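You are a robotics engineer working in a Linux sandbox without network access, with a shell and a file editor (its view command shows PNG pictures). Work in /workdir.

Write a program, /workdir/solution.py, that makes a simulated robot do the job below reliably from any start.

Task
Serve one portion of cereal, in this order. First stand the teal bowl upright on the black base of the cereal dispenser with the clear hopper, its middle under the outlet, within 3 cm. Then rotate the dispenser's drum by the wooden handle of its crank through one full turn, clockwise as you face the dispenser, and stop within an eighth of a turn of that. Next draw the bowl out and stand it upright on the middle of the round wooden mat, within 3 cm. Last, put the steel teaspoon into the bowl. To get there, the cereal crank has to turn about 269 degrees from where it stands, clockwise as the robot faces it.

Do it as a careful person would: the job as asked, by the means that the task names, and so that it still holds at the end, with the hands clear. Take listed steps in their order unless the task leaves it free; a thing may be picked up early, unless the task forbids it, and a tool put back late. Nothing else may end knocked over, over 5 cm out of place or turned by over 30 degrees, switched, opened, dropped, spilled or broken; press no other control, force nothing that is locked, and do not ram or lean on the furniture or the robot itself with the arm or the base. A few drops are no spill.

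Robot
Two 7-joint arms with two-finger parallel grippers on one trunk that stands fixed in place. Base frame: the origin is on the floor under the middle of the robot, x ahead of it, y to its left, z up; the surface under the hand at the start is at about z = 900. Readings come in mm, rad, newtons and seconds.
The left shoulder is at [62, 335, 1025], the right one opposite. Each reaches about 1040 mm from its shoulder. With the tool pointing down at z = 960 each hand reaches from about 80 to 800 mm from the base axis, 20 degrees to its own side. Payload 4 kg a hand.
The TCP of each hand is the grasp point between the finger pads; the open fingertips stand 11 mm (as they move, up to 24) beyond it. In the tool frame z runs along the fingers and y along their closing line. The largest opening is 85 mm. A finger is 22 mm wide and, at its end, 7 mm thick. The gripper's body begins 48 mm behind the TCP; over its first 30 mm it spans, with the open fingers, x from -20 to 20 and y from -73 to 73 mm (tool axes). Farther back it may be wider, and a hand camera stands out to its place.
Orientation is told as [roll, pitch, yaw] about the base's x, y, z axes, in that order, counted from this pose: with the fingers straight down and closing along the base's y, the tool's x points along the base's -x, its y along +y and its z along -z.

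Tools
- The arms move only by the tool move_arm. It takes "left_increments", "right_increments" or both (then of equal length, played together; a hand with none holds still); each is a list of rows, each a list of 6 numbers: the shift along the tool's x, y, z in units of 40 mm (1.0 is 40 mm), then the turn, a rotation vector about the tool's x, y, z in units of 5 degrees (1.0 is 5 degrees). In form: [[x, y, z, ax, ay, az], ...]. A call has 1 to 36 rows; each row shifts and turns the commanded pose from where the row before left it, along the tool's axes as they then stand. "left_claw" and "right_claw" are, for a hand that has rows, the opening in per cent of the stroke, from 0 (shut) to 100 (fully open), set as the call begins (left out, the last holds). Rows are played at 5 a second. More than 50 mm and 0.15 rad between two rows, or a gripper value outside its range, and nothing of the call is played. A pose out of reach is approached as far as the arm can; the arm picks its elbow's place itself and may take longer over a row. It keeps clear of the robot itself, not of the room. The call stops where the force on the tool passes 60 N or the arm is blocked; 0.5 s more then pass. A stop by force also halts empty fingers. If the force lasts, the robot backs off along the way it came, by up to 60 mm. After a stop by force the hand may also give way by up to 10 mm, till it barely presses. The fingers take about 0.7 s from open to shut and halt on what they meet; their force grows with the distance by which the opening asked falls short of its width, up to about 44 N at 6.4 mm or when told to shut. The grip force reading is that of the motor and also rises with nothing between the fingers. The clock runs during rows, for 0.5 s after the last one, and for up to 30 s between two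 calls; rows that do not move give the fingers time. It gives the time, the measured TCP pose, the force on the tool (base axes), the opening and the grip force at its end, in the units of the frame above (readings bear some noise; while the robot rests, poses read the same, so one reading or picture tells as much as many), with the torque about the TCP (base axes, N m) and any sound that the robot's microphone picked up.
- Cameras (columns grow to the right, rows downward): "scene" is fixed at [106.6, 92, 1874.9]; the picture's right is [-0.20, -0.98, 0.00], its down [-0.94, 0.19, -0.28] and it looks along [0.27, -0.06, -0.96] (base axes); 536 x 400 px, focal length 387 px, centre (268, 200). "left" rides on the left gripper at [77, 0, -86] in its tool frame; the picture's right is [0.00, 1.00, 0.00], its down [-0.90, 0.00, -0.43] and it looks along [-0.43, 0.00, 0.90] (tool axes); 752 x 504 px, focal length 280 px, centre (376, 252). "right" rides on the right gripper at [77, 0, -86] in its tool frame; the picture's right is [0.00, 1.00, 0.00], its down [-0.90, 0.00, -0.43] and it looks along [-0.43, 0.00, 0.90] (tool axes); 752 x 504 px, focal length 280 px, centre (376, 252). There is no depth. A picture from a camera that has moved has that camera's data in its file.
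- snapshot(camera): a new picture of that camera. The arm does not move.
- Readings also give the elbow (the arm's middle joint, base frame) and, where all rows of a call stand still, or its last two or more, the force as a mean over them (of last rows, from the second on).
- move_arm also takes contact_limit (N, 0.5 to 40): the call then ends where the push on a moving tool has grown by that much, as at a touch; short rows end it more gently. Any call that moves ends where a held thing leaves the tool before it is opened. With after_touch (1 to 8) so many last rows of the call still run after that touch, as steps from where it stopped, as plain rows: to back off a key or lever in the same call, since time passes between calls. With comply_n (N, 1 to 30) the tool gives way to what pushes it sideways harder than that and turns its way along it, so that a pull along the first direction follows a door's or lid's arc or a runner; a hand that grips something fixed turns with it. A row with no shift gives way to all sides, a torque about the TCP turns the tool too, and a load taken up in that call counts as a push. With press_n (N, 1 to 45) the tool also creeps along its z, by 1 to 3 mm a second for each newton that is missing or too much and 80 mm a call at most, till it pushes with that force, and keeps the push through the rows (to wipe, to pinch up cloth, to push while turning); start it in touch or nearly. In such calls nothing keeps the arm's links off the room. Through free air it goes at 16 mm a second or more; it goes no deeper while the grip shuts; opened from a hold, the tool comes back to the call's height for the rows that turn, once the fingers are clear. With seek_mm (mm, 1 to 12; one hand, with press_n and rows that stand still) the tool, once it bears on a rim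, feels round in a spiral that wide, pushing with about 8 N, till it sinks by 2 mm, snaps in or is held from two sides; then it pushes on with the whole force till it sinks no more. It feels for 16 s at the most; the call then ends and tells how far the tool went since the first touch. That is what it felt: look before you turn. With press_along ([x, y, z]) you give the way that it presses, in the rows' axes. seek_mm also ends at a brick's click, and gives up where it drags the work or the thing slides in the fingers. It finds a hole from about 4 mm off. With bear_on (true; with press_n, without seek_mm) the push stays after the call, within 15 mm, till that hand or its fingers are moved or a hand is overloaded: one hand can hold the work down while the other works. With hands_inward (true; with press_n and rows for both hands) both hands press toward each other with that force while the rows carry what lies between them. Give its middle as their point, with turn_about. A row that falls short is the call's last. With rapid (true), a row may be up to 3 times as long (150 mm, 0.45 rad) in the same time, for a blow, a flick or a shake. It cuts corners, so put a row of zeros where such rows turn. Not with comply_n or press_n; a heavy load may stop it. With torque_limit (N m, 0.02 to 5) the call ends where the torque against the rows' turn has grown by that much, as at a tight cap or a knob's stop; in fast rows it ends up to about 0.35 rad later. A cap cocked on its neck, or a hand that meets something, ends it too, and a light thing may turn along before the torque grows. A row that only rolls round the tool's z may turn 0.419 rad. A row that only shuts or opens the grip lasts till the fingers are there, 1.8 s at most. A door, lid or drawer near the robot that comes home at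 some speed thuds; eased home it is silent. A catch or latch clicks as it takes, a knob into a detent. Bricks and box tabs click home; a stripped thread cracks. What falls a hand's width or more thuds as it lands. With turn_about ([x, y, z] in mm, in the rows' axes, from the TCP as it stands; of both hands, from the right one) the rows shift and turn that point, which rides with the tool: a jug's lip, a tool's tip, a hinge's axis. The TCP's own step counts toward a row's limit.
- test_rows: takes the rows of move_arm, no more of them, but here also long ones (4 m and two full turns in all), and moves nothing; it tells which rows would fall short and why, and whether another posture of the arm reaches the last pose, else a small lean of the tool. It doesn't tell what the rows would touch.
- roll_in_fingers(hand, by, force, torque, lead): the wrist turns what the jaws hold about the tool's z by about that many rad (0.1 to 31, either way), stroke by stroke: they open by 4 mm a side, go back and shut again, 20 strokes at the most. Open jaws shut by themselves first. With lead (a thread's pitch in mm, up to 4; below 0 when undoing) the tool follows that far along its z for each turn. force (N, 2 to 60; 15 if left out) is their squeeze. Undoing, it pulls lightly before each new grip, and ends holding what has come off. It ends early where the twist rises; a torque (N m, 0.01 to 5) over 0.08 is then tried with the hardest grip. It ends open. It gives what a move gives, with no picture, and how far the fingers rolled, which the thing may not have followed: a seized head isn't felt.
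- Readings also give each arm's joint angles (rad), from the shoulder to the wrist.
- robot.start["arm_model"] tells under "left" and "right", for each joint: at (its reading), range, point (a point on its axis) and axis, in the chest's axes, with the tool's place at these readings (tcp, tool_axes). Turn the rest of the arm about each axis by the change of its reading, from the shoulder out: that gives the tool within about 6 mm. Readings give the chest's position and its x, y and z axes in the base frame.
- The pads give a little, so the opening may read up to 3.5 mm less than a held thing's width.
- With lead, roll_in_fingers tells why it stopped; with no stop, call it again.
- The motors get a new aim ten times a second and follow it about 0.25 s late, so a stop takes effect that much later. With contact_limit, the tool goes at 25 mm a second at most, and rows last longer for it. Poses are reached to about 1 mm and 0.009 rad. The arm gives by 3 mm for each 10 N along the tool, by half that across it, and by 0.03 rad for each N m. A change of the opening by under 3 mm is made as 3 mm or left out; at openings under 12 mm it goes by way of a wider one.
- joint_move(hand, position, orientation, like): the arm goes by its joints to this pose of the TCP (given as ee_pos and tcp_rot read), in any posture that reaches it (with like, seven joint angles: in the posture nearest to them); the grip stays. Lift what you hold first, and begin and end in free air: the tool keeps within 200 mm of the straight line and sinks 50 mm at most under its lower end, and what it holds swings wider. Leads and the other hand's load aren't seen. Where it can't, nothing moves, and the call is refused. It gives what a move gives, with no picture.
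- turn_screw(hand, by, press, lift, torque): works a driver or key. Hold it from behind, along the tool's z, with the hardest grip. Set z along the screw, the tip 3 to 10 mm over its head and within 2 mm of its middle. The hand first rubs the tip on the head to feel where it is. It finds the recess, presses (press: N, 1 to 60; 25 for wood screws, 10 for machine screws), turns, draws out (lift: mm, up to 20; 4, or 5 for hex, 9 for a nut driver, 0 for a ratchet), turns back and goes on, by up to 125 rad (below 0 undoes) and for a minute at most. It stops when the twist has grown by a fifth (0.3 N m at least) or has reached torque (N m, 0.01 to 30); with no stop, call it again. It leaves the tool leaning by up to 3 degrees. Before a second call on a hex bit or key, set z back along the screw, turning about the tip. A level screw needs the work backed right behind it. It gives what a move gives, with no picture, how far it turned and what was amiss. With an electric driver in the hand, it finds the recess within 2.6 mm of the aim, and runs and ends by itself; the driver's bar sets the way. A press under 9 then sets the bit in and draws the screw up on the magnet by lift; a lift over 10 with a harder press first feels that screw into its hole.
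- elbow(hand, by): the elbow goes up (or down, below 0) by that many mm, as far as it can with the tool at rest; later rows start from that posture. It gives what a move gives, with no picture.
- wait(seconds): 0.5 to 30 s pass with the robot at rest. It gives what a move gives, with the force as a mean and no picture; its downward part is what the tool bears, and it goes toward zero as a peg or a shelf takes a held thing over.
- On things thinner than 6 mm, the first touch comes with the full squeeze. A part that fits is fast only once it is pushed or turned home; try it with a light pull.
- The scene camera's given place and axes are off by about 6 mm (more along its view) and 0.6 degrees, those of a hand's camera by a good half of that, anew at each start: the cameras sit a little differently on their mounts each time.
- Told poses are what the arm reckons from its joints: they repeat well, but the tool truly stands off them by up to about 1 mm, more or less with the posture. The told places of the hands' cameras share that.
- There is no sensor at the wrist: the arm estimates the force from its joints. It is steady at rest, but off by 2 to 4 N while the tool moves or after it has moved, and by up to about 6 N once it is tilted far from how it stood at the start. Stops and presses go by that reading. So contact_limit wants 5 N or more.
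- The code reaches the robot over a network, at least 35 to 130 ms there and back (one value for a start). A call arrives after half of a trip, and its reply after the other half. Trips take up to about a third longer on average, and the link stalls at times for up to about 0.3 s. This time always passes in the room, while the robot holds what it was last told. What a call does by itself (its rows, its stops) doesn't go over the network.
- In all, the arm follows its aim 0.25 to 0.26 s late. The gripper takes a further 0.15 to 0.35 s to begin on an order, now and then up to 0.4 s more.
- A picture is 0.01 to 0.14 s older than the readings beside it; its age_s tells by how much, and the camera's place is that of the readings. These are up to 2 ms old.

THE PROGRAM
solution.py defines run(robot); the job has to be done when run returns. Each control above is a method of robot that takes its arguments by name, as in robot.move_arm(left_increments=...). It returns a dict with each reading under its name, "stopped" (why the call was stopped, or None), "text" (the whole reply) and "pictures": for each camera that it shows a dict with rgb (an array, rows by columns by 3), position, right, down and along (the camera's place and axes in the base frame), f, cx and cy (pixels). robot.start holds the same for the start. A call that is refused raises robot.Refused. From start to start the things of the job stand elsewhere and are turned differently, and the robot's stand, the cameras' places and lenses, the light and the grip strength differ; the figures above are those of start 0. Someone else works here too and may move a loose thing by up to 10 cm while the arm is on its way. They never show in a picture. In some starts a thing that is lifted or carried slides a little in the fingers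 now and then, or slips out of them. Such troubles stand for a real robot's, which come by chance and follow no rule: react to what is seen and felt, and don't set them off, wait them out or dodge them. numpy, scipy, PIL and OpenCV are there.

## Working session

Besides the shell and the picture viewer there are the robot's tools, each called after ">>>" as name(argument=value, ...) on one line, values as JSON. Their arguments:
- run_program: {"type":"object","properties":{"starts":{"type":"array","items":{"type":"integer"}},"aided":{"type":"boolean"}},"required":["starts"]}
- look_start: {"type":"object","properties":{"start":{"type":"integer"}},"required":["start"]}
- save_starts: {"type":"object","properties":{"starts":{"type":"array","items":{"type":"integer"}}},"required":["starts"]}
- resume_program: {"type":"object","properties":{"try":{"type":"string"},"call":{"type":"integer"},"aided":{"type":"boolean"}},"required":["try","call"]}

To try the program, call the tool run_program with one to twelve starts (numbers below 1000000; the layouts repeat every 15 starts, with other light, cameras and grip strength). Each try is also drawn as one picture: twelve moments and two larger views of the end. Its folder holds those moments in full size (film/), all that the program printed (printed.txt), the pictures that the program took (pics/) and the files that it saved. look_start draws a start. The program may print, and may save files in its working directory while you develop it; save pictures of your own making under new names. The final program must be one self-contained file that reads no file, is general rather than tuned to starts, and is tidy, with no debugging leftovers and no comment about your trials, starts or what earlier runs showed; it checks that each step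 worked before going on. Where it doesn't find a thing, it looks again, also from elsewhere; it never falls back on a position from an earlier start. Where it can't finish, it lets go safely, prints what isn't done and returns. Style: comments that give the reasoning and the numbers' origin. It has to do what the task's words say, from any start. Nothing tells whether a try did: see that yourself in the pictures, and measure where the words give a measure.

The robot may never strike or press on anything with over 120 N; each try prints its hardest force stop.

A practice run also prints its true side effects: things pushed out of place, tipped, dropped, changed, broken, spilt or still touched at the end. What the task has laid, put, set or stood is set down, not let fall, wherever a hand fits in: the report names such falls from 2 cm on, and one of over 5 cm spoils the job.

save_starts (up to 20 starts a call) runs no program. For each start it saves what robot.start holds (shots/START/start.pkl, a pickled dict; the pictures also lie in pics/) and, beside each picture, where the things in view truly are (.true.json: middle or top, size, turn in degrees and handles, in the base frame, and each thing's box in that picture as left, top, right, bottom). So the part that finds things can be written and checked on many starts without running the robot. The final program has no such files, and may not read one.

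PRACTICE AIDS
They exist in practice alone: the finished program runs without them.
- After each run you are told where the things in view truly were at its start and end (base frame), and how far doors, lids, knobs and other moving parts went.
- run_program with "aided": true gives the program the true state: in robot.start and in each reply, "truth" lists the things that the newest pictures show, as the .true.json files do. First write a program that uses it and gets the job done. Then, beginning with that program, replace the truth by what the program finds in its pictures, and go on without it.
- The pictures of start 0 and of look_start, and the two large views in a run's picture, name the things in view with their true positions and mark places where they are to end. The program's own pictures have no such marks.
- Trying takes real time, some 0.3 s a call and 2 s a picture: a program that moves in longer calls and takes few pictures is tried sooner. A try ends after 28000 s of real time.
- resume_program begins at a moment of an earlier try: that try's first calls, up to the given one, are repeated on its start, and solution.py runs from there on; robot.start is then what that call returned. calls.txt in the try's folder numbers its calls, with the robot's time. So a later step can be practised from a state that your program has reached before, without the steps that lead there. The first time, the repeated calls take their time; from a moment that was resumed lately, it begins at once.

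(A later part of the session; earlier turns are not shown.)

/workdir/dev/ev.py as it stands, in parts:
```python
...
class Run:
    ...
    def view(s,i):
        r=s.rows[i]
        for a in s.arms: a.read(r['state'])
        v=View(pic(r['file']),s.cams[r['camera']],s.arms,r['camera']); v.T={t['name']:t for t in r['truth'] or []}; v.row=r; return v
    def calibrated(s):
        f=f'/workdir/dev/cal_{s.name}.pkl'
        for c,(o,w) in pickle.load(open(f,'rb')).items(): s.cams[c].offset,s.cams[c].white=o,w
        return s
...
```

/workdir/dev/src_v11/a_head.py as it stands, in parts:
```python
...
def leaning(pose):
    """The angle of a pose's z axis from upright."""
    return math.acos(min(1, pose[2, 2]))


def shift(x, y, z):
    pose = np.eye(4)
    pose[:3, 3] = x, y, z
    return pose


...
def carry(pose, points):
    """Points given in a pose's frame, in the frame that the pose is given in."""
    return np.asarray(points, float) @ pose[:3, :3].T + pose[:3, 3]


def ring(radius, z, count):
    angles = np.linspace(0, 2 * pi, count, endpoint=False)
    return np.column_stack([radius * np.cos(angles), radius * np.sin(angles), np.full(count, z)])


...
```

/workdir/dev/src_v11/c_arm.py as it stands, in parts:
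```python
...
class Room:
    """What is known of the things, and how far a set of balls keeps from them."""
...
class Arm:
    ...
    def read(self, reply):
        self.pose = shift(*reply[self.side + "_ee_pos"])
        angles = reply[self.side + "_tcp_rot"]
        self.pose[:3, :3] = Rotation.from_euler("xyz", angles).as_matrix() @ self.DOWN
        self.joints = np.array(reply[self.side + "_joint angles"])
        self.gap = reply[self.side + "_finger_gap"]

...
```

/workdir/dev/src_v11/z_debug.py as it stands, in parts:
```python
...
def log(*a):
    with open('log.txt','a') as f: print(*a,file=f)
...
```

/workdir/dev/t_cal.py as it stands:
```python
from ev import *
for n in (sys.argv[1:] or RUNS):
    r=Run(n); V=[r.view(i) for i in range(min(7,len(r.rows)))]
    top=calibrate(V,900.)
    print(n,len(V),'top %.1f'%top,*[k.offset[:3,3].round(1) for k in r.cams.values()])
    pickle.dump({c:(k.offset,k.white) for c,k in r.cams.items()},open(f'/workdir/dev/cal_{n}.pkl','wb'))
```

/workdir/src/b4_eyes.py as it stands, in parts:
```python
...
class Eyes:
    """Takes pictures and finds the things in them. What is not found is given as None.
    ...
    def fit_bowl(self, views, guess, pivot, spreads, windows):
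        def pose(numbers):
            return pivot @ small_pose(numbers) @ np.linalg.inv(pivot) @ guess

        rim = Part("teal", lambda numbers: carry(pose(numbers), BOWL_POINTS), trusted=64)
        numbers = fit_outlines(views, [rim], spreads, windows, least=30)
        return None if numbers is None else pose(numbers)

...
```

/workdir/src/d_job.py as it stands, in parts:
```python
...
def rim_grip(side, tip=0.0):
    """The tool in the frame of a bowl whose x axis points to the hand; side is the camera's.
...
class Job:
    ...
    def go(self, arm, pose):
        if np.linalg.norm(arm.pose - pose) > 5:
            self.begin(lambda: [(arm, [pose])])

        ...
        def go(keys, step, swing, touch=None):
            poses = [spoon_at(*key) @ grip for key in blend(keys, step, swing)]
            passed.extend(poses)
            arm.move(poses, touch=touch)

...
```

View /workdir/pics/m.png

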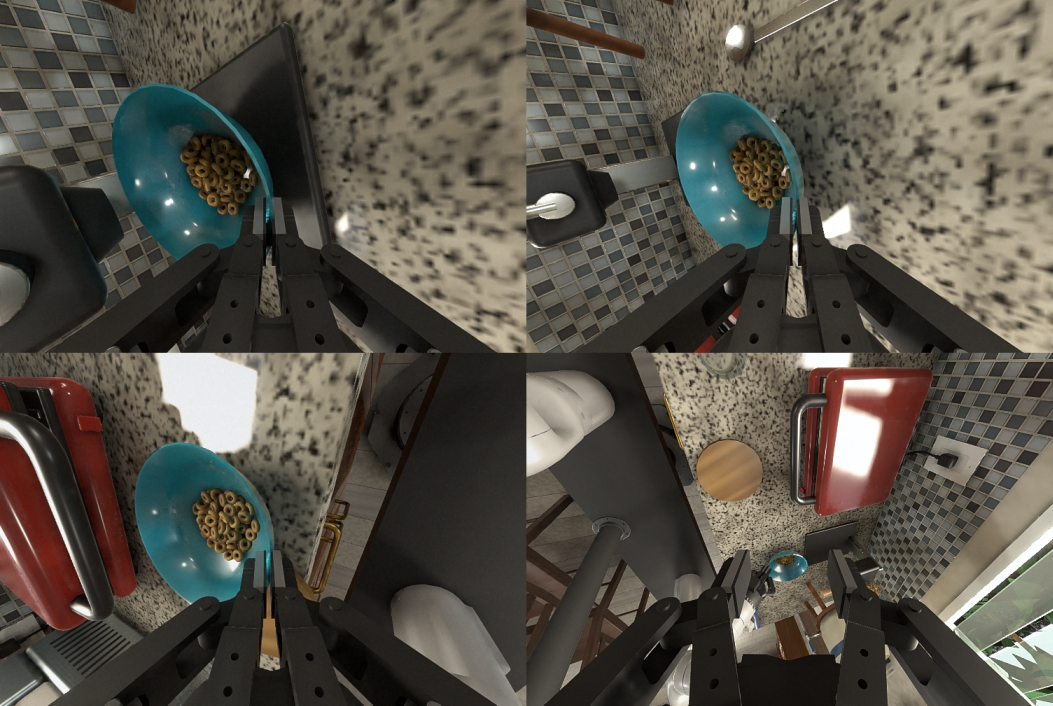

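```bash
cd /workdir/dev; python t_cal.py 016_start113 016_start106 >/dev/null; cat > t_h2.py <<'E'
from ev import *
exec(open('/workdir/src/d_job.py').read().split('class Job')[0])
np.set_printoptions(precision=2,suppress=True)
r=Run('016_start113').calibrated(); e=Eyes(None,Room(),[]); byn={x['n']:i for i,x in enumerate(r.rows)}
F=[]; log=lambda *a:F.append(a)
import ev; ev.log=log
for n in (138,140,145):
    v=r.view(byn[n]); tool=r.arms[1].pose
    for side in (1,-1):
        g=tool@np.linalg.inv(rim_grip(side))
        if g[2,2]>.9: break
    for sp,w in (([4,1,5,.05,.15,.05],(20,8,3,2)),([4,1,5,.05,.15,.05],(40,20,8,3,2)),([6,1.5,8,.1,.25,.1],(45,20,8,3,2))):
        b=e.fit_bowl([v],g,tool@shift(0,0,11),sp,w)
        print(n,F[-1][2:],None if b is None else (carry(b,[0,0,29.5]).round(),round(math.degrees(leaning(b))),carry(b,ring(30,0,24))[:,2].min().round()))
E
python t_h2.py
```

```text
138 (array([54.]), array([1.]), array([ 3.17,  0.18,  2.8 , -0.01, -0.01,  0.04])) (array([ 595., -159.,  954.]), 15, np.float64(918.0))
138 (array([52.]), array([1.]), array([ 3.1 ,  0.18,  2.77, -0.01, -0.01,  0.04])) (array([ 595., -159.,  954.]), 15, np.float64(918.0))
138 (array([52.]), array([1.]), array([ 2.02,  0.15,  2.91, -0.01, -0.  ,  0.05])) (array([ 595., -159.,  954.]), 15, np.float64(918.0))
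140 (array([1.]), array([0.02]), array([ 0.83,  0.02,  0.3 , -0.  , -0.01,  0.01])) None
140 (array([24.]), array([0.55]), array([-2.21,  0.6 ,  8.91, -0.19, -0.07, -0.02])) None
140 (array([25.]), array([0.6]), array([-2.73,  0.47,  7.91, -0.2 , -0.06, -0.05])) None
145 (array([33.]), array([0.65]), array([ 2.47,  0.51,  6.65, -0.11, -0.11,  0.04])) (array([311., 192., 940.]), 8, np.float64(907.0))
145 (array([33.]), array([0.63]), array([ 2.49,  0.52,  6.65, -0.11, -0.11,  0.04])) (array([311., 192., 940.]), 8, np.float64(907.0))
145 (array([42.]), array([0.79]), array([ 1.49,  0.82, 11.65, -0.09, -0.08,  0.04])) (array([314., 192., 937.]), 6, np.float64(904.0))
```

```bash
cd /workdir/dev; sed -i 's/for sp,w in .*/for sp,w in (([6,3,12,.15,.2,.05],(45,20,8,3,2)),([6,3,12,.15,.2,.05],(45,30,20,12,8,3,2)),([10,10,15,.25,.25,.02],(45,30,20,12,8,3,2))):/' t_h2.py; python t_h2.py
```

```text
138 (array([53.]), array([1.]), array([ 4.07,  0.31,  2.96, -0.01, -0.01,  0.02])) (array([ 595., -159.,  954.]), 15, np.float64(918.0))
138 (array([53.]), array([1.]), array([ 4.05,  0.31,  2.94, -0.01, -0.01,  0.02])) (array([ 595., -159.,  954.]), 15, np.float64(918.0))
138 (array([52.]), array([1.]), array([ 5.61,  0.8 ,  2.31, -0.01, -0.02,  0.  ])) (array([ 594., -159.,  954.]), 15, np.float64(918.0))
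140 (array([24.]), array([0.51]), array([-3.73,  1.16, 11.32, -0.18, -0.05, -0.02])) None
140 (array([31.]), array([0.6]), array([ 2.98,  2.01, 15.62, -0.16, -0.1 ,  0.02])) (array([ 433., -153.,  936.]), 8, np.float64(903.0))
140 (array([35.]), array([0.7]), array([ 1.18, 10.2 , 16.55, -0.09, -0.06,  0.  ])) (array([ 428., -151.,  934.]), 11, np.float64(900.0))
145 (array([55.]), array([1.]), array([ 2.12,  1.44, 19.84, -0.05, -0.07,  0.02])) (array([317., 192., 932.]), 3, np.float64(900.0))
145 (array([55.]), array([1.]), array([ 2.12,  1.44, 19.84, -0.05, -0.07,  0.02])) (array([317., 192., 932.]), 3, np.float64(900.0))
145 (array([55.]), array([1.]), array([ 3.04,  2.35, 18.71, -0.05, -0.07,  0.  ])) (array([316., 192., 932.]), 3, np.float64(901.0))
```

```bash
cd /workdir; cat > dev/t_held2.py <<'E'
import glob,re,numpy as np,sys
for d in sorted(sum((glob.glob(f'/workdir/runs/{k}_*') for k in sys.argv[1:]),[])):
    T=open(d+'/log.txt').read(); L=T.split('\n'); out=[]
    for i,l in enumerate(L):
        if 'grasp_bowl fingers' in l: out.append('|')
        if l.startswith('held') and L[i-1].startswith('fit teal'):
            v=np.array(L[i-1].split('[')[-1].split(']')[0].split(),float); out.append('%.0f'%v[2])
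    print(d[-6:].strip('art'),'S' *len(re.findall(r'move_spoon go.*the held thing',T)) or '-',' '.join(out),end='   ##   ')
E
python dev/t_held2.py 009 015 016
```

```text
46 - | | 4 -2 -2 | | 3 2 7   ##   47 - | | 2 -0 2 | | 1 | | | | | | | | |   ##   48 - | | 1 1 1 | | 2 0 0   ##   49 - | | -1 0 1 | | 2 -1 1   ##   50 - | | | 0 0 2 | | 1 -1 1 -1   ##   51 - | | -0 -1 0 | | 1 -1 1   ##   52 - | | 0 2 2 | | -0 1 0 -0   ##   53 - | | 5 -1 -2 | | 1 -0 1   ##   54 SS | | | -1 0 1 | | 3 -1 2   ##   55 S | | 2 1 1 | | 2 0 1 3   ##   57 S | | 1 1 2 | | 2 -0 3   ##   58 - | | | 2 1 2 | | 1 -1 0   ##   100 S | 2 1 3 | 2 -1 1 -0   ##   101 S | 1 -1 1 | 1 3 -0   ##   90 - | 1 1 2 | 1 -1 -0   ##   91 - | 0 -1 2 | 3 2 3   ##   92 S | 2 0 0 | 1 0 1 -0   ##   93 S | 0 0 2 | 2 -1 -0   ##   94 - | 2 -0 2 | 1 2 -1   ##   95 S | 1 -1 2 | 5 4 3 1   ##   96 - | 2 0 2 | 2 2 1   ##   97 - | 0 0 3 | 1 3 -2 -1   ##   98 - | 1 -1 1 | 2 -0 0   ##   99 - | 1 2 | 3 -0 | 2 1 2   ##   102 - | 2 0 2 | 3 1 2   ##   103 - | 2 -0 2 | 1 1 -1   ##   104 - | 0 2 2 | 1 0 0   ##   105 - | 2 0 2 | 5 -1 -1   ##   106 S | 2 -1 1 | 4 3 3   ##   107 - | 4 1 2 | 0 0 1 -2   ##   108 - | 2 0 2 | 2 -1 1   ##   109 - | -2 -0 3 | 3 -1 0   ##   110 - | 2 -0 2 | 2 -0 1 -0   ##   111 - | 0 -0 2 | 1 2 1   ##   112 - | -0 1 3 | 2 -1 0 1   ##   113 SS | 2 -0 1 | 3 5 | 2 0   ##   
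```

```bash
cd /workdir/dev; (python t_cal.py $(cd ../runs; ls -d 016_start10*) >/dev/null & python t_cal.py $(cd ../runs; ls -d 016_start11*) > /dev/null; wait); cat > t_h3.py <<'E'
from ev import *
import ev
exec(open('/workdir/src/d_job.py').read().split('class Job')[0])
np.set_printoptions(precision=2,suppress=True,linewidth=150)
F=[]; ev.log=lambda *a:F.append(a); R=[]
for name in sys.argv[1:]:
  r=Run(name).calibrated(); e=Eyes(None,Room(),[])
  for i,x in enumerate(r.rows):
    if 'bowl_in_hand' not in x['who']: continue
    v=r.view(i); tool=r.arms[x['camera']=='right'].pose
    g=max((tool@np.linalg.inv(rim_grip(side)) for side in (1,-1)),key=lambda g:g[2,2]); row=[]
    for sp,w in (([4,1,5,.05,.15,.05],(20,8,3,2)),([5,2,12,.1,.15,.05],(45,20,8,3,2))):
        b=e.fit_bowl([v],g,tool@shift(0,0,11),sp,w)
        if b is None: print(name,x['n'],sp,'None'); row+=[np.nan]*6; continue
        row+=[F[-1][3][0],F[-1][4][2],*carry(b,[0,0,0]),math.degrees(leaning(b))]
    R.append(row)
R=np.array(R); print(len(R)); D=np.column_stack([R[:,[0,6,1,7]],R[:,8:]-R[:,2:6]]); print('q tight, q loose, slide tight, slide loose, dx dy dz dtilt'); print(np.nanpercentile(D,[0,2,50,98,100],axis=0))
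E
python t_h3.py $(cd ../runs; ls -d 015_*) & python t_h3.py $(cd ../runs; ls -d 016_*); wait
```

```text
016_start113 140 [4, 1, 5, 0.05, 0.15, 0.05] None
77
q tight, q loose, slide tight, slide loose, dx dy dz dtilt
[[ 0.65  0.71 -1.94 -2.96 -1.09 -0.96 -9.69 -4.13]
 [ 0.74  0.74 -1.06 -1.69 -0.69 -0.64 -2.65 -0.57]
 [ 0.96  0.96  1.85  2.51  0.36  0.02 -0.2   0.11]
 [ 1.    1.    5.8  15.22  3.5   0.97  0.38  1.17]
 [ 1.    1.    6.65 21.8   9.57  1.41  0.56  1.43]]
015_start99 47 [4, 1, 5, 0.05, 0.15, 0.05] None
78
q tight, q loose, slide tight, slide loose, dx dy dz dtilt
[[ 0.67  0.64 -0.76 -1.79 -1.14 -1.71 -3.46 -1.17]
 [ 0.73  0.73 -0.29 -0.95 -0.32 -1.3  -3.16 -0.36]
 [ 0.92  0.94  1.53  2.57  0.38 -0.01 -0.21  0.13]
 [ 1.    1.    6.57 12.66  3.99  2.81  0.13  1.39]
 [ 1.    1.    7.71 13.09  4.41  3.2   0.54  2.07]]
```

```bash
cd /workdir; ls; wc -l src/*; cat mk.sh
```

```text
__pycache__
dev
mk.sh
mont.py
pics
runs
sh.py
shots
solution.py
src
start0
summ.py
  145 src/a_head.py
  180 src/b1_view.py
  140 src/b2_fit.py
   94 src/b3_spoon.py
  194 src/b4_eyes.py
   27 src/b_stub.py
  230 src/c_arm.py
  784 src/d_job.py
   44 src/x_spoon.py
   31 src/z_debug.py
   36 src/z_exp.py
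 1905 total
#!/bin/bash
# usage: mk.sh dev|final
cd /workdir
F="src/a_head.py src/b1_view.py src/b2_fit.py src/b3_spoon.py src/b4_eyes.py src/c_arm.py src/d_job.py"
join() { python - "$@" <<'P'
import sys
print("\n\n\n".join(open(f).read().strip("\n") for f in sys.argv[1:]))
P
}
case $1 in
 dev) join $F src/z_debug.py > solution.py;;
 final) join $F | grep -v '^ *log(' > solution.py;;
esac
[ $1 = exp ] && join $F src/z_debug.py src/z_exp.py > solution.py; true
```

```bash
cd /workdir; cat src/a_head.py src/d_job.py
```

```text
"""Serve one portion of cereal: bowl under the outlet, crank round, bowl onto the mat, spoon in.

The cameras are first calibrated on the speckled counter. Every thing is found by fitting its
known shape to several pictures, is looked at again just before it is touched, and is measured
once more after each step. Lengths are mm, angles rad, poses 4 x 4 matrices in the base frame.
The sizes of the things and of the hand were read off rectified close-up pictures.
"""
import contextlib
import functools
import itertools
import math
from math import cos, pi, radians, sin
from typing import Callable, NamedTuple

import cv2
import numpy as np
from scipy.optimize import least_squares
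from scipy.spatial.transform import Rotation

X, Y, UP = np.eye(3)

# Bowl: outer (radius, height) from foot to rim. Its wall leans out by 25 degrees at the rim.
BOWL = ((30.0, 0.0), (52.0, 18.0), (63.0, 38.0), (72.0, 59.0))
FOOT_R, (RIM_R, RIM_Z), WALL_LEAN = BOWL[0][0], BOWL[-1], radians(25)
MAT_R, MAT_Z = 75.0, 10.0
# Dispenser. Its frame lies on the counter under the outlet, x pointing to its back.
BASE_FRONT, BASE_BACK, BASE_HALF, BASE_Z = -90.0, 125.0, 90.0, 12.0
AXLE_Z, CRANK_R = 163.0, 26.0
HANDLE_END, HANDLE_ROOT = -112.0, -55.0
HANDLE_RADII = 11.8, 8.6  # at its end and at its root
# The task gives 269 degrees as the way from where the crank stands to the drum's full turn.
CRANK_TURN = radians(269)
# Spoon. Its frame lies on the counter under the tip of its head, x pointing along the handle.
SPOON_LENGTH, HEAD_LENGTH, HEAD_WIDTH, STEM_WIDTH = 136.0, 43.0, 29.0, 9.5
SPOON_Z = 4.0  # height of its outline
CROCK_R, CROCK_BAND_Z = 105.0, 286.0  # the water crock beside the dispenser, at its blue band
TIPS = 24.0  # nearly shut fingertips stand this far beyond the TCP
STROKE = 85.0


class Trouble(Exception):
    """An attempt went wrong; the step that made it may look and try again."""


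class NoWay(Trouble):
    """No arm can go where it should."""


class Undone(Trouble):
    """What the step before had brought about no longer holds, so that step comes again."""


# ------------------------------------------------------------------ geometry

def unit(v):
    return np.asarray(v, float) / np.linalg.norm(v)


def wrap(angle):
    return (angle + pi) % (2 * pi) - pi


def apart(a, b):
    """Distance of two places as seen from above."""
    return math.hypot(a[0] - b[0], a[1] - b[1])


def heading(pose):
    """Where a pose's x axis points, as seen from above."""
    return math.atan2(pose[1, 0], pose[0, 0])


def leaning(pose):
    """The angle of a pose's z axis from upright."""
    return math.acos(min(1, pose[2, 2]))


def shift(x, y, z):
    pose = np.eye(4)
    pose[:3, 3] = x, y, z
    return pose


def turn(axis, angle):
    x, y, z = axis
    cross = np.array([[0, -z, y], [z, 0, -x], [-y, x, 0]])
    pose = np.eye(4)
    pose[:3, :3] += sin(angle) * cross + (1 - cos(angle)) * cross @ cross
    return pose


def standing(x, y, z, yaw=0.0):
    return shift(x, y, z) @ turn(UP, yaw)


def frame(origin, z, x):
    """The pose with this origin and z axis whose x axis lies nearest to x."""
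    z = unit(z)
    x = unit(x - z * np.dot(x, z))
    pose = shift(*origin)
    pose[:3, :3] = np.column_stack([x, np.cross(z, x), z])
    return pose


def carry(pose, points):
    """Points given in a pose's frame, in the frame that the pose is given in."""
    return np.asarray(points, float) @ pose[:3, :3].T + pose[:3, 3]


def ring(radius, z, count):
    angles = np.linspace(0, 2 * pi, count, endpoint=False)
    return np.column_stack([radius * np.cos(angles), radius * np.sin(angles), np.full(count, z)])


def rotation_vector(matrix):
    return Rotation.from_matrix(matrix[:3, :3]).as_rotvec()


def straight(poses, step, swing):
    """The poses after the first, filled in so that no stride is over step mm or swing rad."""
    dense = []
    for a, b in zip(poses, poses[1:]):
        way, spin = b[:3, 3] - a[:3, 3], rotation_vector(a[:3, :3].T @ b[:3, :3])
        angle = np.linalg.norm(spin)
        count = max(1, math.ceil(max(np.linalg.norm(way) / step, angle / swing)))
        dense += [shift(*way * k / count) @ a @ turn(spin / max(angle, 1e-9), angle * k / count)
                  for k in range(1, count + 1)]
    return dense


def blend(keys, step, swing):
    """Rows (x, y, z, yaw, tilt) filled in evenly between the key rows, the first included."""
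    keys = np.array(keys, float)
    dense = [keys[0]]
    for a, b in zip(keys, keys[1:]):
        count = math.ceil(max(np.linalg.norm((b - a)[:3]) / step, abs(b - a)[3:].max() / swing))
        dense += [a + (b - a) * k / count for k in range(1, count + 1)]
    return dense


def handle_place(angle, x):
    """A point on the handle's axis in the dispenser's frame; the angle counts clockwise from up."""
    return np.array([x, -CRANK_R * sin(angle), AXLE_Z + CRANK_R * cos(angle)])


# ------------------------------------------------------------------ the job

ATTEMPTS = 14  # per step
LANE = -175.0  # here, in front of the dispenser, the bowl's rim is clear of the base and crank
OPEN_COUNTER = -210.0  # before the dispenser the counter is bare: the bowl comes and goes there
CARRY_Z = BASE_Z + 9  # the bowl travels just high enough to clear the base and the mat
# Held level, the bowl would bring the hand's upper knuckle against the drum housing. Tipped
# 16 degrees toward the hand it leaves some 15 mm there, and its far rim 10 mm under the outlet.
TIP = radians(16)
# Openings before the grip; the last is for a fallen spoon, which may be met at its head.
BOWL_GAP, CRANK_GAP, SPOON_GAP, CLEARING_GAP = 30.0, 52.0, 28.0, HEAD_WIDTH + 10
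SPOON_HOLD = 80.0  # the spoon is held here, from its tip: the fingers then still fit in the bowl
SPOON_RISE = radians(30)  # so steeply it lies between the bowl's bottom and its rim
RIM_BALLS = np.column_stack([ring(RIM_R - 3, RIM_Z - 3, 24), np.full(24, 3)])
SPOON_BALLS = np.array([[x - SPOON_HOLD, 0, 3, 3] for x in np.linspace(0, SPOON_LENGTH, 5)])
EMPTY_GAP = 1.2  # shut fingers read 0 when empty, 3 to 6 on the bowl's wall and 9.5 on the spoon
# A joint move keeps to the way planned for it only roughly, so it begins and ends this far from
# everything. Nearer in, the hand goes by straight rows.
OPEN_AIR = 60.0


def rim_grip(side, tip=0.0):
    """The tool in the frame of a bowl whose x axis points to the hand; side is the camera's.

    The pads take the top 26 mm of the wall, whose middle lies at radius 64.6 and height 47.3.
    """
    along = -np.array([sin(WALL_LEAN + tip), 0, cos(WALL_LEAN + tip)])
    return frame(np.array([64.6, 0, 47.3]) - (TIPS - 13) * along, along, side * Y)


def rim_hand(bowl, side, yaw, tip):
    """The open hand on the rim where yaw points, so that the bowl is tipped as the fingers shut."""
    toward = carry(turn(UP, yaw), X)
    still_to_tip = np.clip(tip - bowl[:3, 2] @ toward, 0, tip)
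    return frame(bowl[:3, 3], bowl[:3, 2], toward) @ rim_grip(side, still_to_tip)


def bowl_at(x, y, z, yaw, tip):
    """A bowl that would stand at x, y, z, tipped about the edge of its foot toward the hand."""
    return standing(x, y, z, yaw) @ shift(FOOT_R, 0, 0) @ turn(Y, tip) @ shift(-FOOT_R, 0, 0)


def spoon_at(x, y, z, yaw, rise, roll=0.0):
    """The spoon's frame moved to where it is held, its handle raised and rolled by these angles."""
    return standing(x, y, z, yaw) @ turn(Y, -rise) @ turn(X, roll)


def spoon_key(spoon):
    """The numbers for spoon_at that give a spoon's pose."""
    return np.array([*carry(spoon, [SPOON_HOLD, 0, 0]), heading(spoon), math.asin(spoon[2, 0])])


def spoon_grip(side, lean, hold):
    """The tool in the frame of spoon_at, leaning along the spoon; side is the camera's.

    The lower corner of the 22 mm wide fingertips comes level with the spoon's underside.
    """
    return shift(hold - SPOON_HOLD, 0, 11 * abs(sin(lean))) @ turn(Y, lean) @ frame((0, 0, TIPS), -UP, side * X)


def backed(pose, distance):
    return pose @ shift(0, 0, -distance)


def raised(pose, height):
    return shift(0, 0, height) @ pose


class Job:
    def __init__(self, robot):
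        self.robot = robot
        self.room = Room()
        self.arms = Arm(robot, "left"), Arm(robot, "right")
        self.eyes = Eyes(robot, self.room, self.arms)
        self.attempt = 0  # how often the present step has failed
        self.untouched = None  # views of the counter before the spoon was touched, and its pose then
        self.empty_places = []  # where a hand has gone for the spoon in vain
        self.let_go = None  # where the spoon last left the fingers
        self.crank_start = None

    @property
    def aside(self):
        """0, 1 or -1, so that a new attempt looks from somewhere else."""
        return (0, 1, -1)[self.attempt % 3]

    # ---------------------------------------------------------- getting about

    def other(self, arm):
        return self.arms[arm is self.arms[0]]

    def spacing(self, arm, track):
        """How far the arm keeps from the other one in these postures."""
        others, other_radii = self.other(arm).balls(self.other(arm).joints)
        return min((np.linalg.norm(centres[:, None] - others, axis=2) - radii[:, None] - other_radii).min()
                   for centres, radii in map(arm.balls, track))

    def clearance(self, arm, joints):
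        return min(self.room.clearance(*arm.balls(joints)), self.spacing(arm, [joints]))

    def rest_pose(self, arm):
        """High over the counter's front and aside, the camera outside and looking in."""
        return frame((310, arm.sign * 290, self.room.top + 400), (0.38, -arm.sign * 0.28, -1), arm.sign * Y)

    def route(self, arm, goal):
        """Postures that lead clear of everything to the goal, straight or by stops; or None."""
        need = min(40, self.clearance(arm, arm.joints) - 3, self.clearance(arm, goal) - 3)

        def clear(a, b):
            share = 0.0
            while share < 1:
                joints = a + share * (b - a)
                spare = self.clearance(arm, joints) - need
                if spare < 0:
                    return False
                # On to where a part of the arm could first have used up the room to spare.
                travel = arm.balls(joints + 0.01 * (b - a))[0] - arm.balls(joints)[0]
                share += 0.01 * np.clip(spare, 8, 80) / max(np.linalg.norm(travel, axis=1).max(), 0.1)
            return True

        def stops():
            yield []
            lifted = [arm.solve(joints, raised(arm.chain(joints)[0], 130)) for joints in (arm.joints, goal)]
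            yield from (lifted[1:], lifted[:1], lifted)
            # Failing that, the shortest of many detours to the sides of the straight way.
            spread = np.random.default_rng(0).normal(0, 0.6, (120, 7))
            for stop in sorted((arm.joints + goal) / 2 + spread, key=lambda stop: (
                    np.linalg.norm(stop - arm.joints) + np.linalg.norm(stop - goal))):
                yield [stop]

        for between in stops():
            legs = list(zip([arm.joints, *between], [*between, goal]))
            if (all(stop is not None and arm.margin(stop) > 0.1 for stop in between)
                    and all(clear(a, b) for a, b in legs)):
                # In pieces of 0.8 rad a joint move has no cause to leave the way checked here.
                return [joints for a, b in legs for joints in
                        np.linspace(a, b, 2 + int(abs(b - a)[:6].max() / 0.8))[1:]]
        return None

    def track(self, arm, joints, path, margin, need):
        """The postures along a path, if it starts with the needed room and the links stay clear."""
        track = arm.follow(joints, path, margin)
        if not track or self.room.clearance(*arm.balls(track[0])) < need:
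            return None
        for centres, radii in map(arm.balls, track[::2]):
            if self.room.clearance(centres[:Arm.LINK_BALLS], radii[:Arm.LINK_BALLS], False) < 20:
                return None
        return track

    def way_out(self, arm, joints, pose):
        """Poses that lead up or frontward into the open, 15 mm apart, and the posture at their end."""
        facing = turn(UP, pi if self.room.dispenser is None else self.room.front)
        strides = [15 * unit(carry(facing, way)) for way in itertools.product((0, 1), (0, -1, 1), (1, 0))
                   if way[0] or way[2]]
        poses, free = [pose], self.room.clearance(*arm.balls(joints))
        while free < OPEN_AIR and len(poses) < 13:
            onward = [(shift(*stride) @ poses[-1]) for stride in strides]
            steps = [(self.room.clearance(*arm.balls(track[0])), track[0], pose) for pose in onward
                     if (track := arm.follow(joints, [pose], 0.05))]
            best = max(steps, key=lambda step: step[0], default=None)
            if best is None or best[0] < free - 2:
                break
            free, joints, pose = best
            poses.append(pose)
        return poses[1:], joints

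    def swing(self, arm, goal):
        """Come out into the open and go by the joints to a posture; False if there is no way."""
        if poses := self.way_out(arm, arm.joints, arm.pose)[0]:
            arm.move(poses, strict=False)
        route = self.route(arm, goal)
        return route is not None and all(map(arm.swing, route))

    def begin(self, options, gap=None, need=3.0):
        """Bring a hand to the start of the first option (arm, path, ...) that it can follow whole.

        It comes with its fingers at the gap, and has the needed room there.
        """
        for margin, count in ((0.25, 60), (0.06, 400)):
            for option in itertools.islice(options(), count):
                arm, path = option[:2]
                for joints in arm.postures(path[0])[:10]:
                    track = self.track(arm, joints, path, margin, need)
                    if not track:
                        continue
                    if len(path) > 1 and self.spacing(arm, track) < 50:
                        self.make_way(self.other(arm))
                    way, entry = self.way_out(arm, track[0], path[0])
                    log('way', len(way), round(self.room.clearance(*arm.balls(track[0]))), round(self.room.clearance(*arm.balls(entry))))
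                    if self.spacing(arm, [entry, *track]) < 30 or not self.swing(arm, entry):
                        continue
                    if not arm.reaches(way[::-1] + path):
                        break
                    if gap:
                        arm.fingers(gap)
                    if way:
                        arm.move([*way[::-1], path[0]])
                    return option
        raise NoWay("no way was found that the arms can go")

    def go(self, arm, pose):
        if np.linalg.norm(arm.pose - pose) > 5:
            self.begin(lambda: [(arm, [pose])])

    def rest(self, *arms):
        for arm in sorted(arms or self.arms, key=lambda arm: arm.pose[2, 3]):  # the busy one first
            self.go(arm, self.rest_pose(arm))
< truncated lines 352-665 >
...      for off, half, arm in itertools.product((0, -20, 20, -40, 40, -65, 65, 90), (0, 180), self.arms[::-1]):
                roll = radians(off + half)
                arc = self.crank_arc(room.crank + left_to_turn, roll)
                ends = backed(arc[0], 70), backed(arc[-1], 70)
                # The hand's own grip on the handle is no collision: only its body counts.
                if room.sweep(arc + list(ends), hand_balls(CRANK_GAP)[hand_balls(0)[:, 2] < -30]) > 8:
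                    yield arm, [ends[0], backed(arc[0], 45), *arc[::2], arc[-1], ends[1]], roll
        arm, _, roll = self.begin(options, CRANK_GAP)
        bowl = self.eyes.bowl(self.eyes.look())
        if bowl is not None and apart(bowl[:3, 3], room.bowl) > 25:
            raise Undone("the bowl has been moved from under the outlet")
        arc = self.crank_arc(room.crank + left_to_turn, roll)
        try:
            arm.move([backed(arc[0], 45)], rest=0)
            if arm.move([arc[0]], step=12, touch=8):
                raise Trouble("the fingers met the crank before they were round its handle")
            # The handle is 20 mm thick; a little under that gives the lightest grip, about 20 N.
            arm.fingers(17.5)
            if not 18.5 < arm.gap < 26:
                raise Trouble("the fingers did not shut on the crank's handle")
            arm.move(arc)
            room.crank += left_to_turn
        finally:
            arm.fingers(CRANK_GAP)
            arm.move([backed(arm.pose, 70)], step=20)
        self.check_crank()

    def check_crank(self):
        self.measure_dispenser()
        # Half of the 45 degrees allowed are left for the error of two measured angles.
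        if abs(self.crank_done() - CRANK_TURN) > radians(22):
            raise Trouble(f"the crank has turned {math.degrees(self.crank_done()):.0f} degrees")

    # ---------------------------------------------------------- the spoon

    def spoon_grips(self, spoon, holds, leans, height, gap):
        """The ways (clearance, arm, grip, lean, approach) to take the spoon from a height above it."""
        for hold, side, lean in itertools.product(holds, (1, -1), np.radians(leans)):
            grip = spoon_grip(side, lean, hold)
            hand = spoon_at(*spoon_key(spoon)) @ grip
            approach = [backed(raised(hand, height), 60), raised(hand, height)]
            free = self.room.sweep([*approach, hand], hand_balls(gap))
            for arm in self.arms if free > 3 else ():
                if arm.postures(hand) and arm.postures(approach[0]):
                    yield free, arm, grip, lean, approach

    def serving_keys(self, spoon, yaw, via):
        """Key rows from the counter into the bowl: low across, head first over the rim, then head down."""
        room, start = self.room, spoon_key(spoon)
        inside, near = carry(standing(*room.bowl, yaw), [[36, 0, 0], [RIM_R + SPOON_HOLD + 15, 0, 0]])[:, :2]
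        # 45 mm clears the low things on a counter, such as a brush.
        low, high = room.top + 45, room.mat[2] + RIM_Z + 12
        keys = [start, [*start[:2], low, start[3], 0]]
        if via is not None:
            keys.append([*carry(room.dispenser, via)[:2], low, start[3], 0])
        # In the end the head is on the cereal, 12 mm over the bottom, and the handle just over the rim.
        return keys + [[*near, low, yaw, 0], [*near, high, yaw, 0], [*inside, high, yaw, 0],
                       *([*inside, room.mat[2] + z, yaw, SPOON_RISE] for z in (56, 46))]

    def serving_options(self, spoon):
        room, first = self.room, heading(spoon)
        # It comes from the bare counter before the dispenser, away from the counter's edge.
        x, y, _ = carry(room.dispenser, [OPEN_COUNTER, 0, 0]) - room.bowl
        inland = wrap(math.atan2(y, x) - first)
        turns = [(off, inland + off + laps) for off in np.radians([0, 15, -15, 30, -30, 55, -55])
                 for laps in (0, -2 * pi, 2 * pi) if abs(inland + off + laps) < radians(250)]
        choices, balls = [], hand_balls(SPOON_GAP)
        grips = self.spoon_grips(spoon, [SPOON_HOLD], range(-36, 37, 12), 50, SPOON_GAP)
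        for (at_spoon, arm, grip, lean, approach), (off, turned) in itertools.product(grips, turns):
            ends = [spoon_at(*key) @ grip for key in self.serving_keys(spoon, first + turned, None)[-3::2]]
            at_bowl = room.sweep(ends, balls, False)
            if at_bowl > 10 and arm.postures(ends[1]):
                cost = (2.5 * abs(off) + 0.25 * abs(turned) + 5 * abs(lean) + 2 * (1 + ends[1][2, 2])
                        - min(at_spoon, 25) / 6 - min(at_bowl, 40) / 20
                        + arm.crossing(room.bowl) + arm.crossing(spoon[:3, 3]))
                choices.append((cost, arm, grip, approach, first + turned, min(at_spoon, at_bowl)))
        choices.sort(key=lambda choice: choice[0])
        y = carry(np.linalg.inv(room.dispenser) @ spoon, [SPOON_HOLD, 0, 0])[1]
        vias = [None] + [(OPEN_COUNTER - x, share * y, 0) for x in (0, 50, 100) for share in (1, 0.5)]

        def options():
            for _, arm, grip, approach, yaw, at_ends in choices:
                for via in vias:
                    keys = self.serving_keys(spoon, yaw, via)
                    path = [spoon_at(*key) @ grip for key in blend(keys, 35, 0.2)]
                    # The way leads over bare counter, where a spoon that slips can be taken up again.
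                    below = [spoon_at(x, y, room.top + 9, turned, 0)
                             for x, y, _, turned, _ in blend(keys[:-4], 35, 0.2)]
                    if room.sweep(path, balls, False) > min(20, at_ends - 3) and room.sweep(below, SPOON_BALLS) > 8:
                        yield arm, approach + path, grip, functools.partial(self.serving_keys, yaw=yaw, via=via)
                        break
        return options

    def clearing_options(self, spoon):
        """Ways to take a spoon that lies awkwardly and lay it in the open."""
        room, start, balls = self.room, np.append(spoon_key(spoon), 0), hand_balls(CLEARING_GAP)
        ways = []
        for x, y in itertools.product((10, -40, -80), (-100, -50, 0, 50, 100)):
            end = np.array([*carry(room.dispenser, [OPEN_COUNTER + x, y, 0]), *start[3:]])
            free = room.along([raised(spoon_at(*key), 50) for key in np.linspace(start, end, 12)], SPOON_BALLS)
            # Let go at a roll of 35 degrees, it falls flat even if it stood on edge. The lower
            # fingertip then opens 10 mm downward.
            for roll in np.radians([35, -35]):
                keys = [start, start + [0, 0, 15, 0, 0, 0], *(end + [0, 0, z, 0, 0, rolled] for z, rolled in (
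                    (15, 0), (15, roll), (10, roll)))]
                ways.append((free.mean() + free[-1] - apart(start, end) / 20, keys))
        ways.sort(key=lambda way: -way[0])
        grips = self.spoon_grips(spoon, (85, 115, 55, 25), (0, 20, -20, 40, -40, 55, -55), 50, CLEARING_GAP)
        grips = sorted(grips, key=lambda grip: 3 * abs(grip[3]) - min(grip[0], 25) / 6 + grip[1].crossing(start))

        def options():
            for at_spoon, arm, grip, _, approach in grips:
                paths = ((keys, [spoon_at(*key) @ grip for key in blend(keys, 25, 0.2)]) for _, keys in ways[:12])
                yield from itertools.islice(((arm, approach + path, grip, keys) for keys, path in paths
                                             if room.sweep(path, balls) > min(8, at_spoon - 2)), 2)
        return options

    def fell_near(self, spoon):
        """Whether the spoon may have come to this pose from where it last left the fingers."""
        return self.let_go is not None and apart(spoon_key(spoon), self.let_go) < 200

    def find_spoon(self):
        """The spoon's likeliest pose, and whether it lies flat."""
        def merit(score, pose):
            # It counts for less where it was sought in vain, or far from where it was let go.
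            doubts = sum(apart(pose[:3, 3], place) < 30 for place in self.empty_places)
            return score * 0.6 ** (doubts + (self.let_go is not None and not self.fell_near(pose)))

        views = self.look_over()
        # A flat spoon scores 0.9 to 1.7, chance patterns up to 0.85; a close look will tell.
        candidates = [(merit(score, pose), pose, True) for score, pose in self.eyes.spoon_candidates(views)
                      if score > 0.45]
        if self.let_go is not None:
            fallen = self.eyes.fallen_spoon(views, *self.untouched, self.let_go)
            candidates += [] if fallen is None else [(merit(0.9, fallen), fallen, False)]
        log('candidates', *[(round(float(score), 2), carry(pose, [74, 0, 0])[:2].round().tolist(), flat) for score, pose, flat in sorted(candidates, key=lambda c: -c[0])[:3]])
        if not candidates:
            raise Trouble("the spoon is nowhere to be seen")
        _, spoon, flat = max(candidates, key=lambda candidate: candidate[0])
        if self.let_go is None:
            self.untouched = views, spoon
        self.empty_places.append(spoon[:3, 3])  # until it has been lifted from there
        return spoon, flat

    def aim_at_spoon(self, arm, planned, grip):
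        """Look at the spoon from afar and from close by; returns its pose."""
        spoon, views = planned, []
        for close in (False, True):
            if close:
                arm.move([raised(spoon_at(*spoon_key(spoon)) @ grip, 50)], step=25)
            views += self.eyes.look(arm.side)
            spoon = self.eyes.spoon(views, spoon)
            if spoon is None or apart(spoon[:3, 3], planned[:3, 3]) > 20:
                raise Trouble("the spoon is not where it was seen")
        return spoon

    def grasp_spoon(self, arm, hand, width):
        if arm.move([raised(hand, 8)], step=15, touch=10):
            raise Trouble("the fingers met something above the spoon")
        arm.move([raised(hand, -7)], step=1.5, rest=0, touch=5)
        log('touch', arm.pose[2, 3] - hand[2, 3])
        # The handle is only 2 to 3 mm thick, so the fingertips must stay down on the counter as they
        # shut. The arm's give turns 1.2 mm into about 4 N.
        arm.move([raised(arm.pose, -1.2)], rest=1)
        arm.fingers(0)
        if not EMPTY_GAP < arm.gap < width + 4:
            raise Trouble("the fingers did not shut on the spoon")

    def move_spoon(self, arm, grip, keys, width):
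        """Take the spoon, at most so wide there, at the first key row and lay it down at the last."""
        passed, opening = [], arm.gap
        pause = max(1, len(keys) - 5)  # here it looks at the bowl, before it goes over the rim

        def go(keys, step, swing, touch=None):
            poses = [spoon_at(*key) @ grip for key in blend(keys, step, swing)]
            passed.extend(poses)
            arm.move(poses, touch=touch)

        try:
            self.grasp_spoon(arm, spoon_at(*keys[0]) @ grip, width)
            go(keys[:2], 8, 0.1)
            go(keys[1:pause + 1], 25, 0.12)
            bowl = self.eyes.bowl(self.eyes.look())
            if bowl is not None and apart(bowl[:3, 3], self.room.bowl) > 25:
                raise Undone("the bowl has been moved from the mat")
            go(keys[pause:-1], 25, 0.1)
            go(keys[-2:], 3, 0.1, touch=6)
        except Trouble:
            if passed and arm.gap > EMPTY_GAP:  # still held: lay it back the way it came
                nearest = np.argmin([np.linalg.norm(pose - arm.pose) for pose in passed])
                arm.move(passed[nearest::-1], touch=10)
            raise
        finally:
            if passed:
                self.empty_places.pop()
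                self.let_go, opening = arm.pose[:3, 3], max(arm.gap, STEM_WIDTH) + 10
            arm.fingers(opening)
            self.withdraw(arm)

    def serve_spoon(self, planned):
        """Put the spoon into the bowl; False if no arm can do that from where it lies."""
        try:
            arm, _, grip, keys = self.begin(self.serving_options(planned), SPOON_GAP)
        except NoWay:
            return False
        log('serve', arm.side, [np.round([*carry(np.linalg.inv(self.room.dispenser), k[:3])[:2], math.degrees(k[3] - heading(self.room.dispenser))]).astype(int).tolist() for k in keys(planned)[1:-4]])
        self.move_spoon(arm, grip, keys(self.aim_at_spoon(arm, planned, grip)), STEM_WIDTH)
        return True

    def clear_spoon(self, spoon):
        arm, _, grip, keys = self.begin(self.clearing_options(spoon), CLEARING_GAP)
        # Where it fell the bowl may hide it from close by. Elsewhere it must prove to be the spoon.
        if not self.fell_near(spoon):
            self.aim_at_spoon(arm, spoon, grip)
        self.move_spoon(arm, grip, keys, HEAD_WIDTH)

    def served(self):
        """Whether the spoon is seen in the bowl, which must still stand on the mat."""
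        room = self.room
        self.rest()
        back = math.atan2(-room.bowl[1], -room.bowl[0]) + self.aside * radians(50)
        directions = [(back + radians(turned), radians(elevation))
                      for elevation in (70, 60, 50) for turned in (0, 30, -30)]
        views = self.look_at(room.bowl + 30 * UP, 280, directions)
        self.rest()
        return self.eyes.spoon_in_bowl(views[0], self.check_bowl(views, room.mat, "the mat's middle", Undone))

    def spoon_into_bowl(self):
        # A spoon that slipped out of the fingers may have come to lie in the bowl.
        if self.attempt and self.served():
            return
        spoon, flat = self.find_spoon()
        if not (flat and self.serve_spoon(spoon)):
            self.clear_spoon(spoon)
            raise Trouble("the spoon lay awkwardly and had to be laid in the open first")
        if not self.served():
            raise Trouble("the spoon is not seen in the bowl")


def run(robot):
    job = Job(robot)
    steps = (("look over the counter", job.survey),
             ("stand the bowl under the outlet", job.bowl_under_outlet),
             ("turn the crank", job.turn_crank),
             ("stand the bowl on the mat", job.bowl_onto_mat),
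             ("put the spoon into the bowl", job.spoon_into_bowl),
             ("leave the crank at its full turn", job.check_crank))
    index, failures = 0, [0] * len(steps)
    while index < len(steps) and max(failures) < ATTEMPTS:
        name, step = steps[index]
        job.attempt = failures[index]
        log('STEP', name)
        try:
            step()
            index += 1
        except (Trouble, robot.Refused) as trouble:
            print(f"Trying to {name}: {trouble}.")
            log('TROUBLE', trouble)
            failures[index] += 1
            if isinstance(trouble, Undone):
                index -= 1
    # Every step lets go of what it holds, however it ends; here the hands only go clear.
    with contextlib.suppress(Trouble):
        job.rest()
    print("Done." if index == len(steps) else "Not done: " + "; ".join(name for name, _ in steps[index:]) + ".")
```

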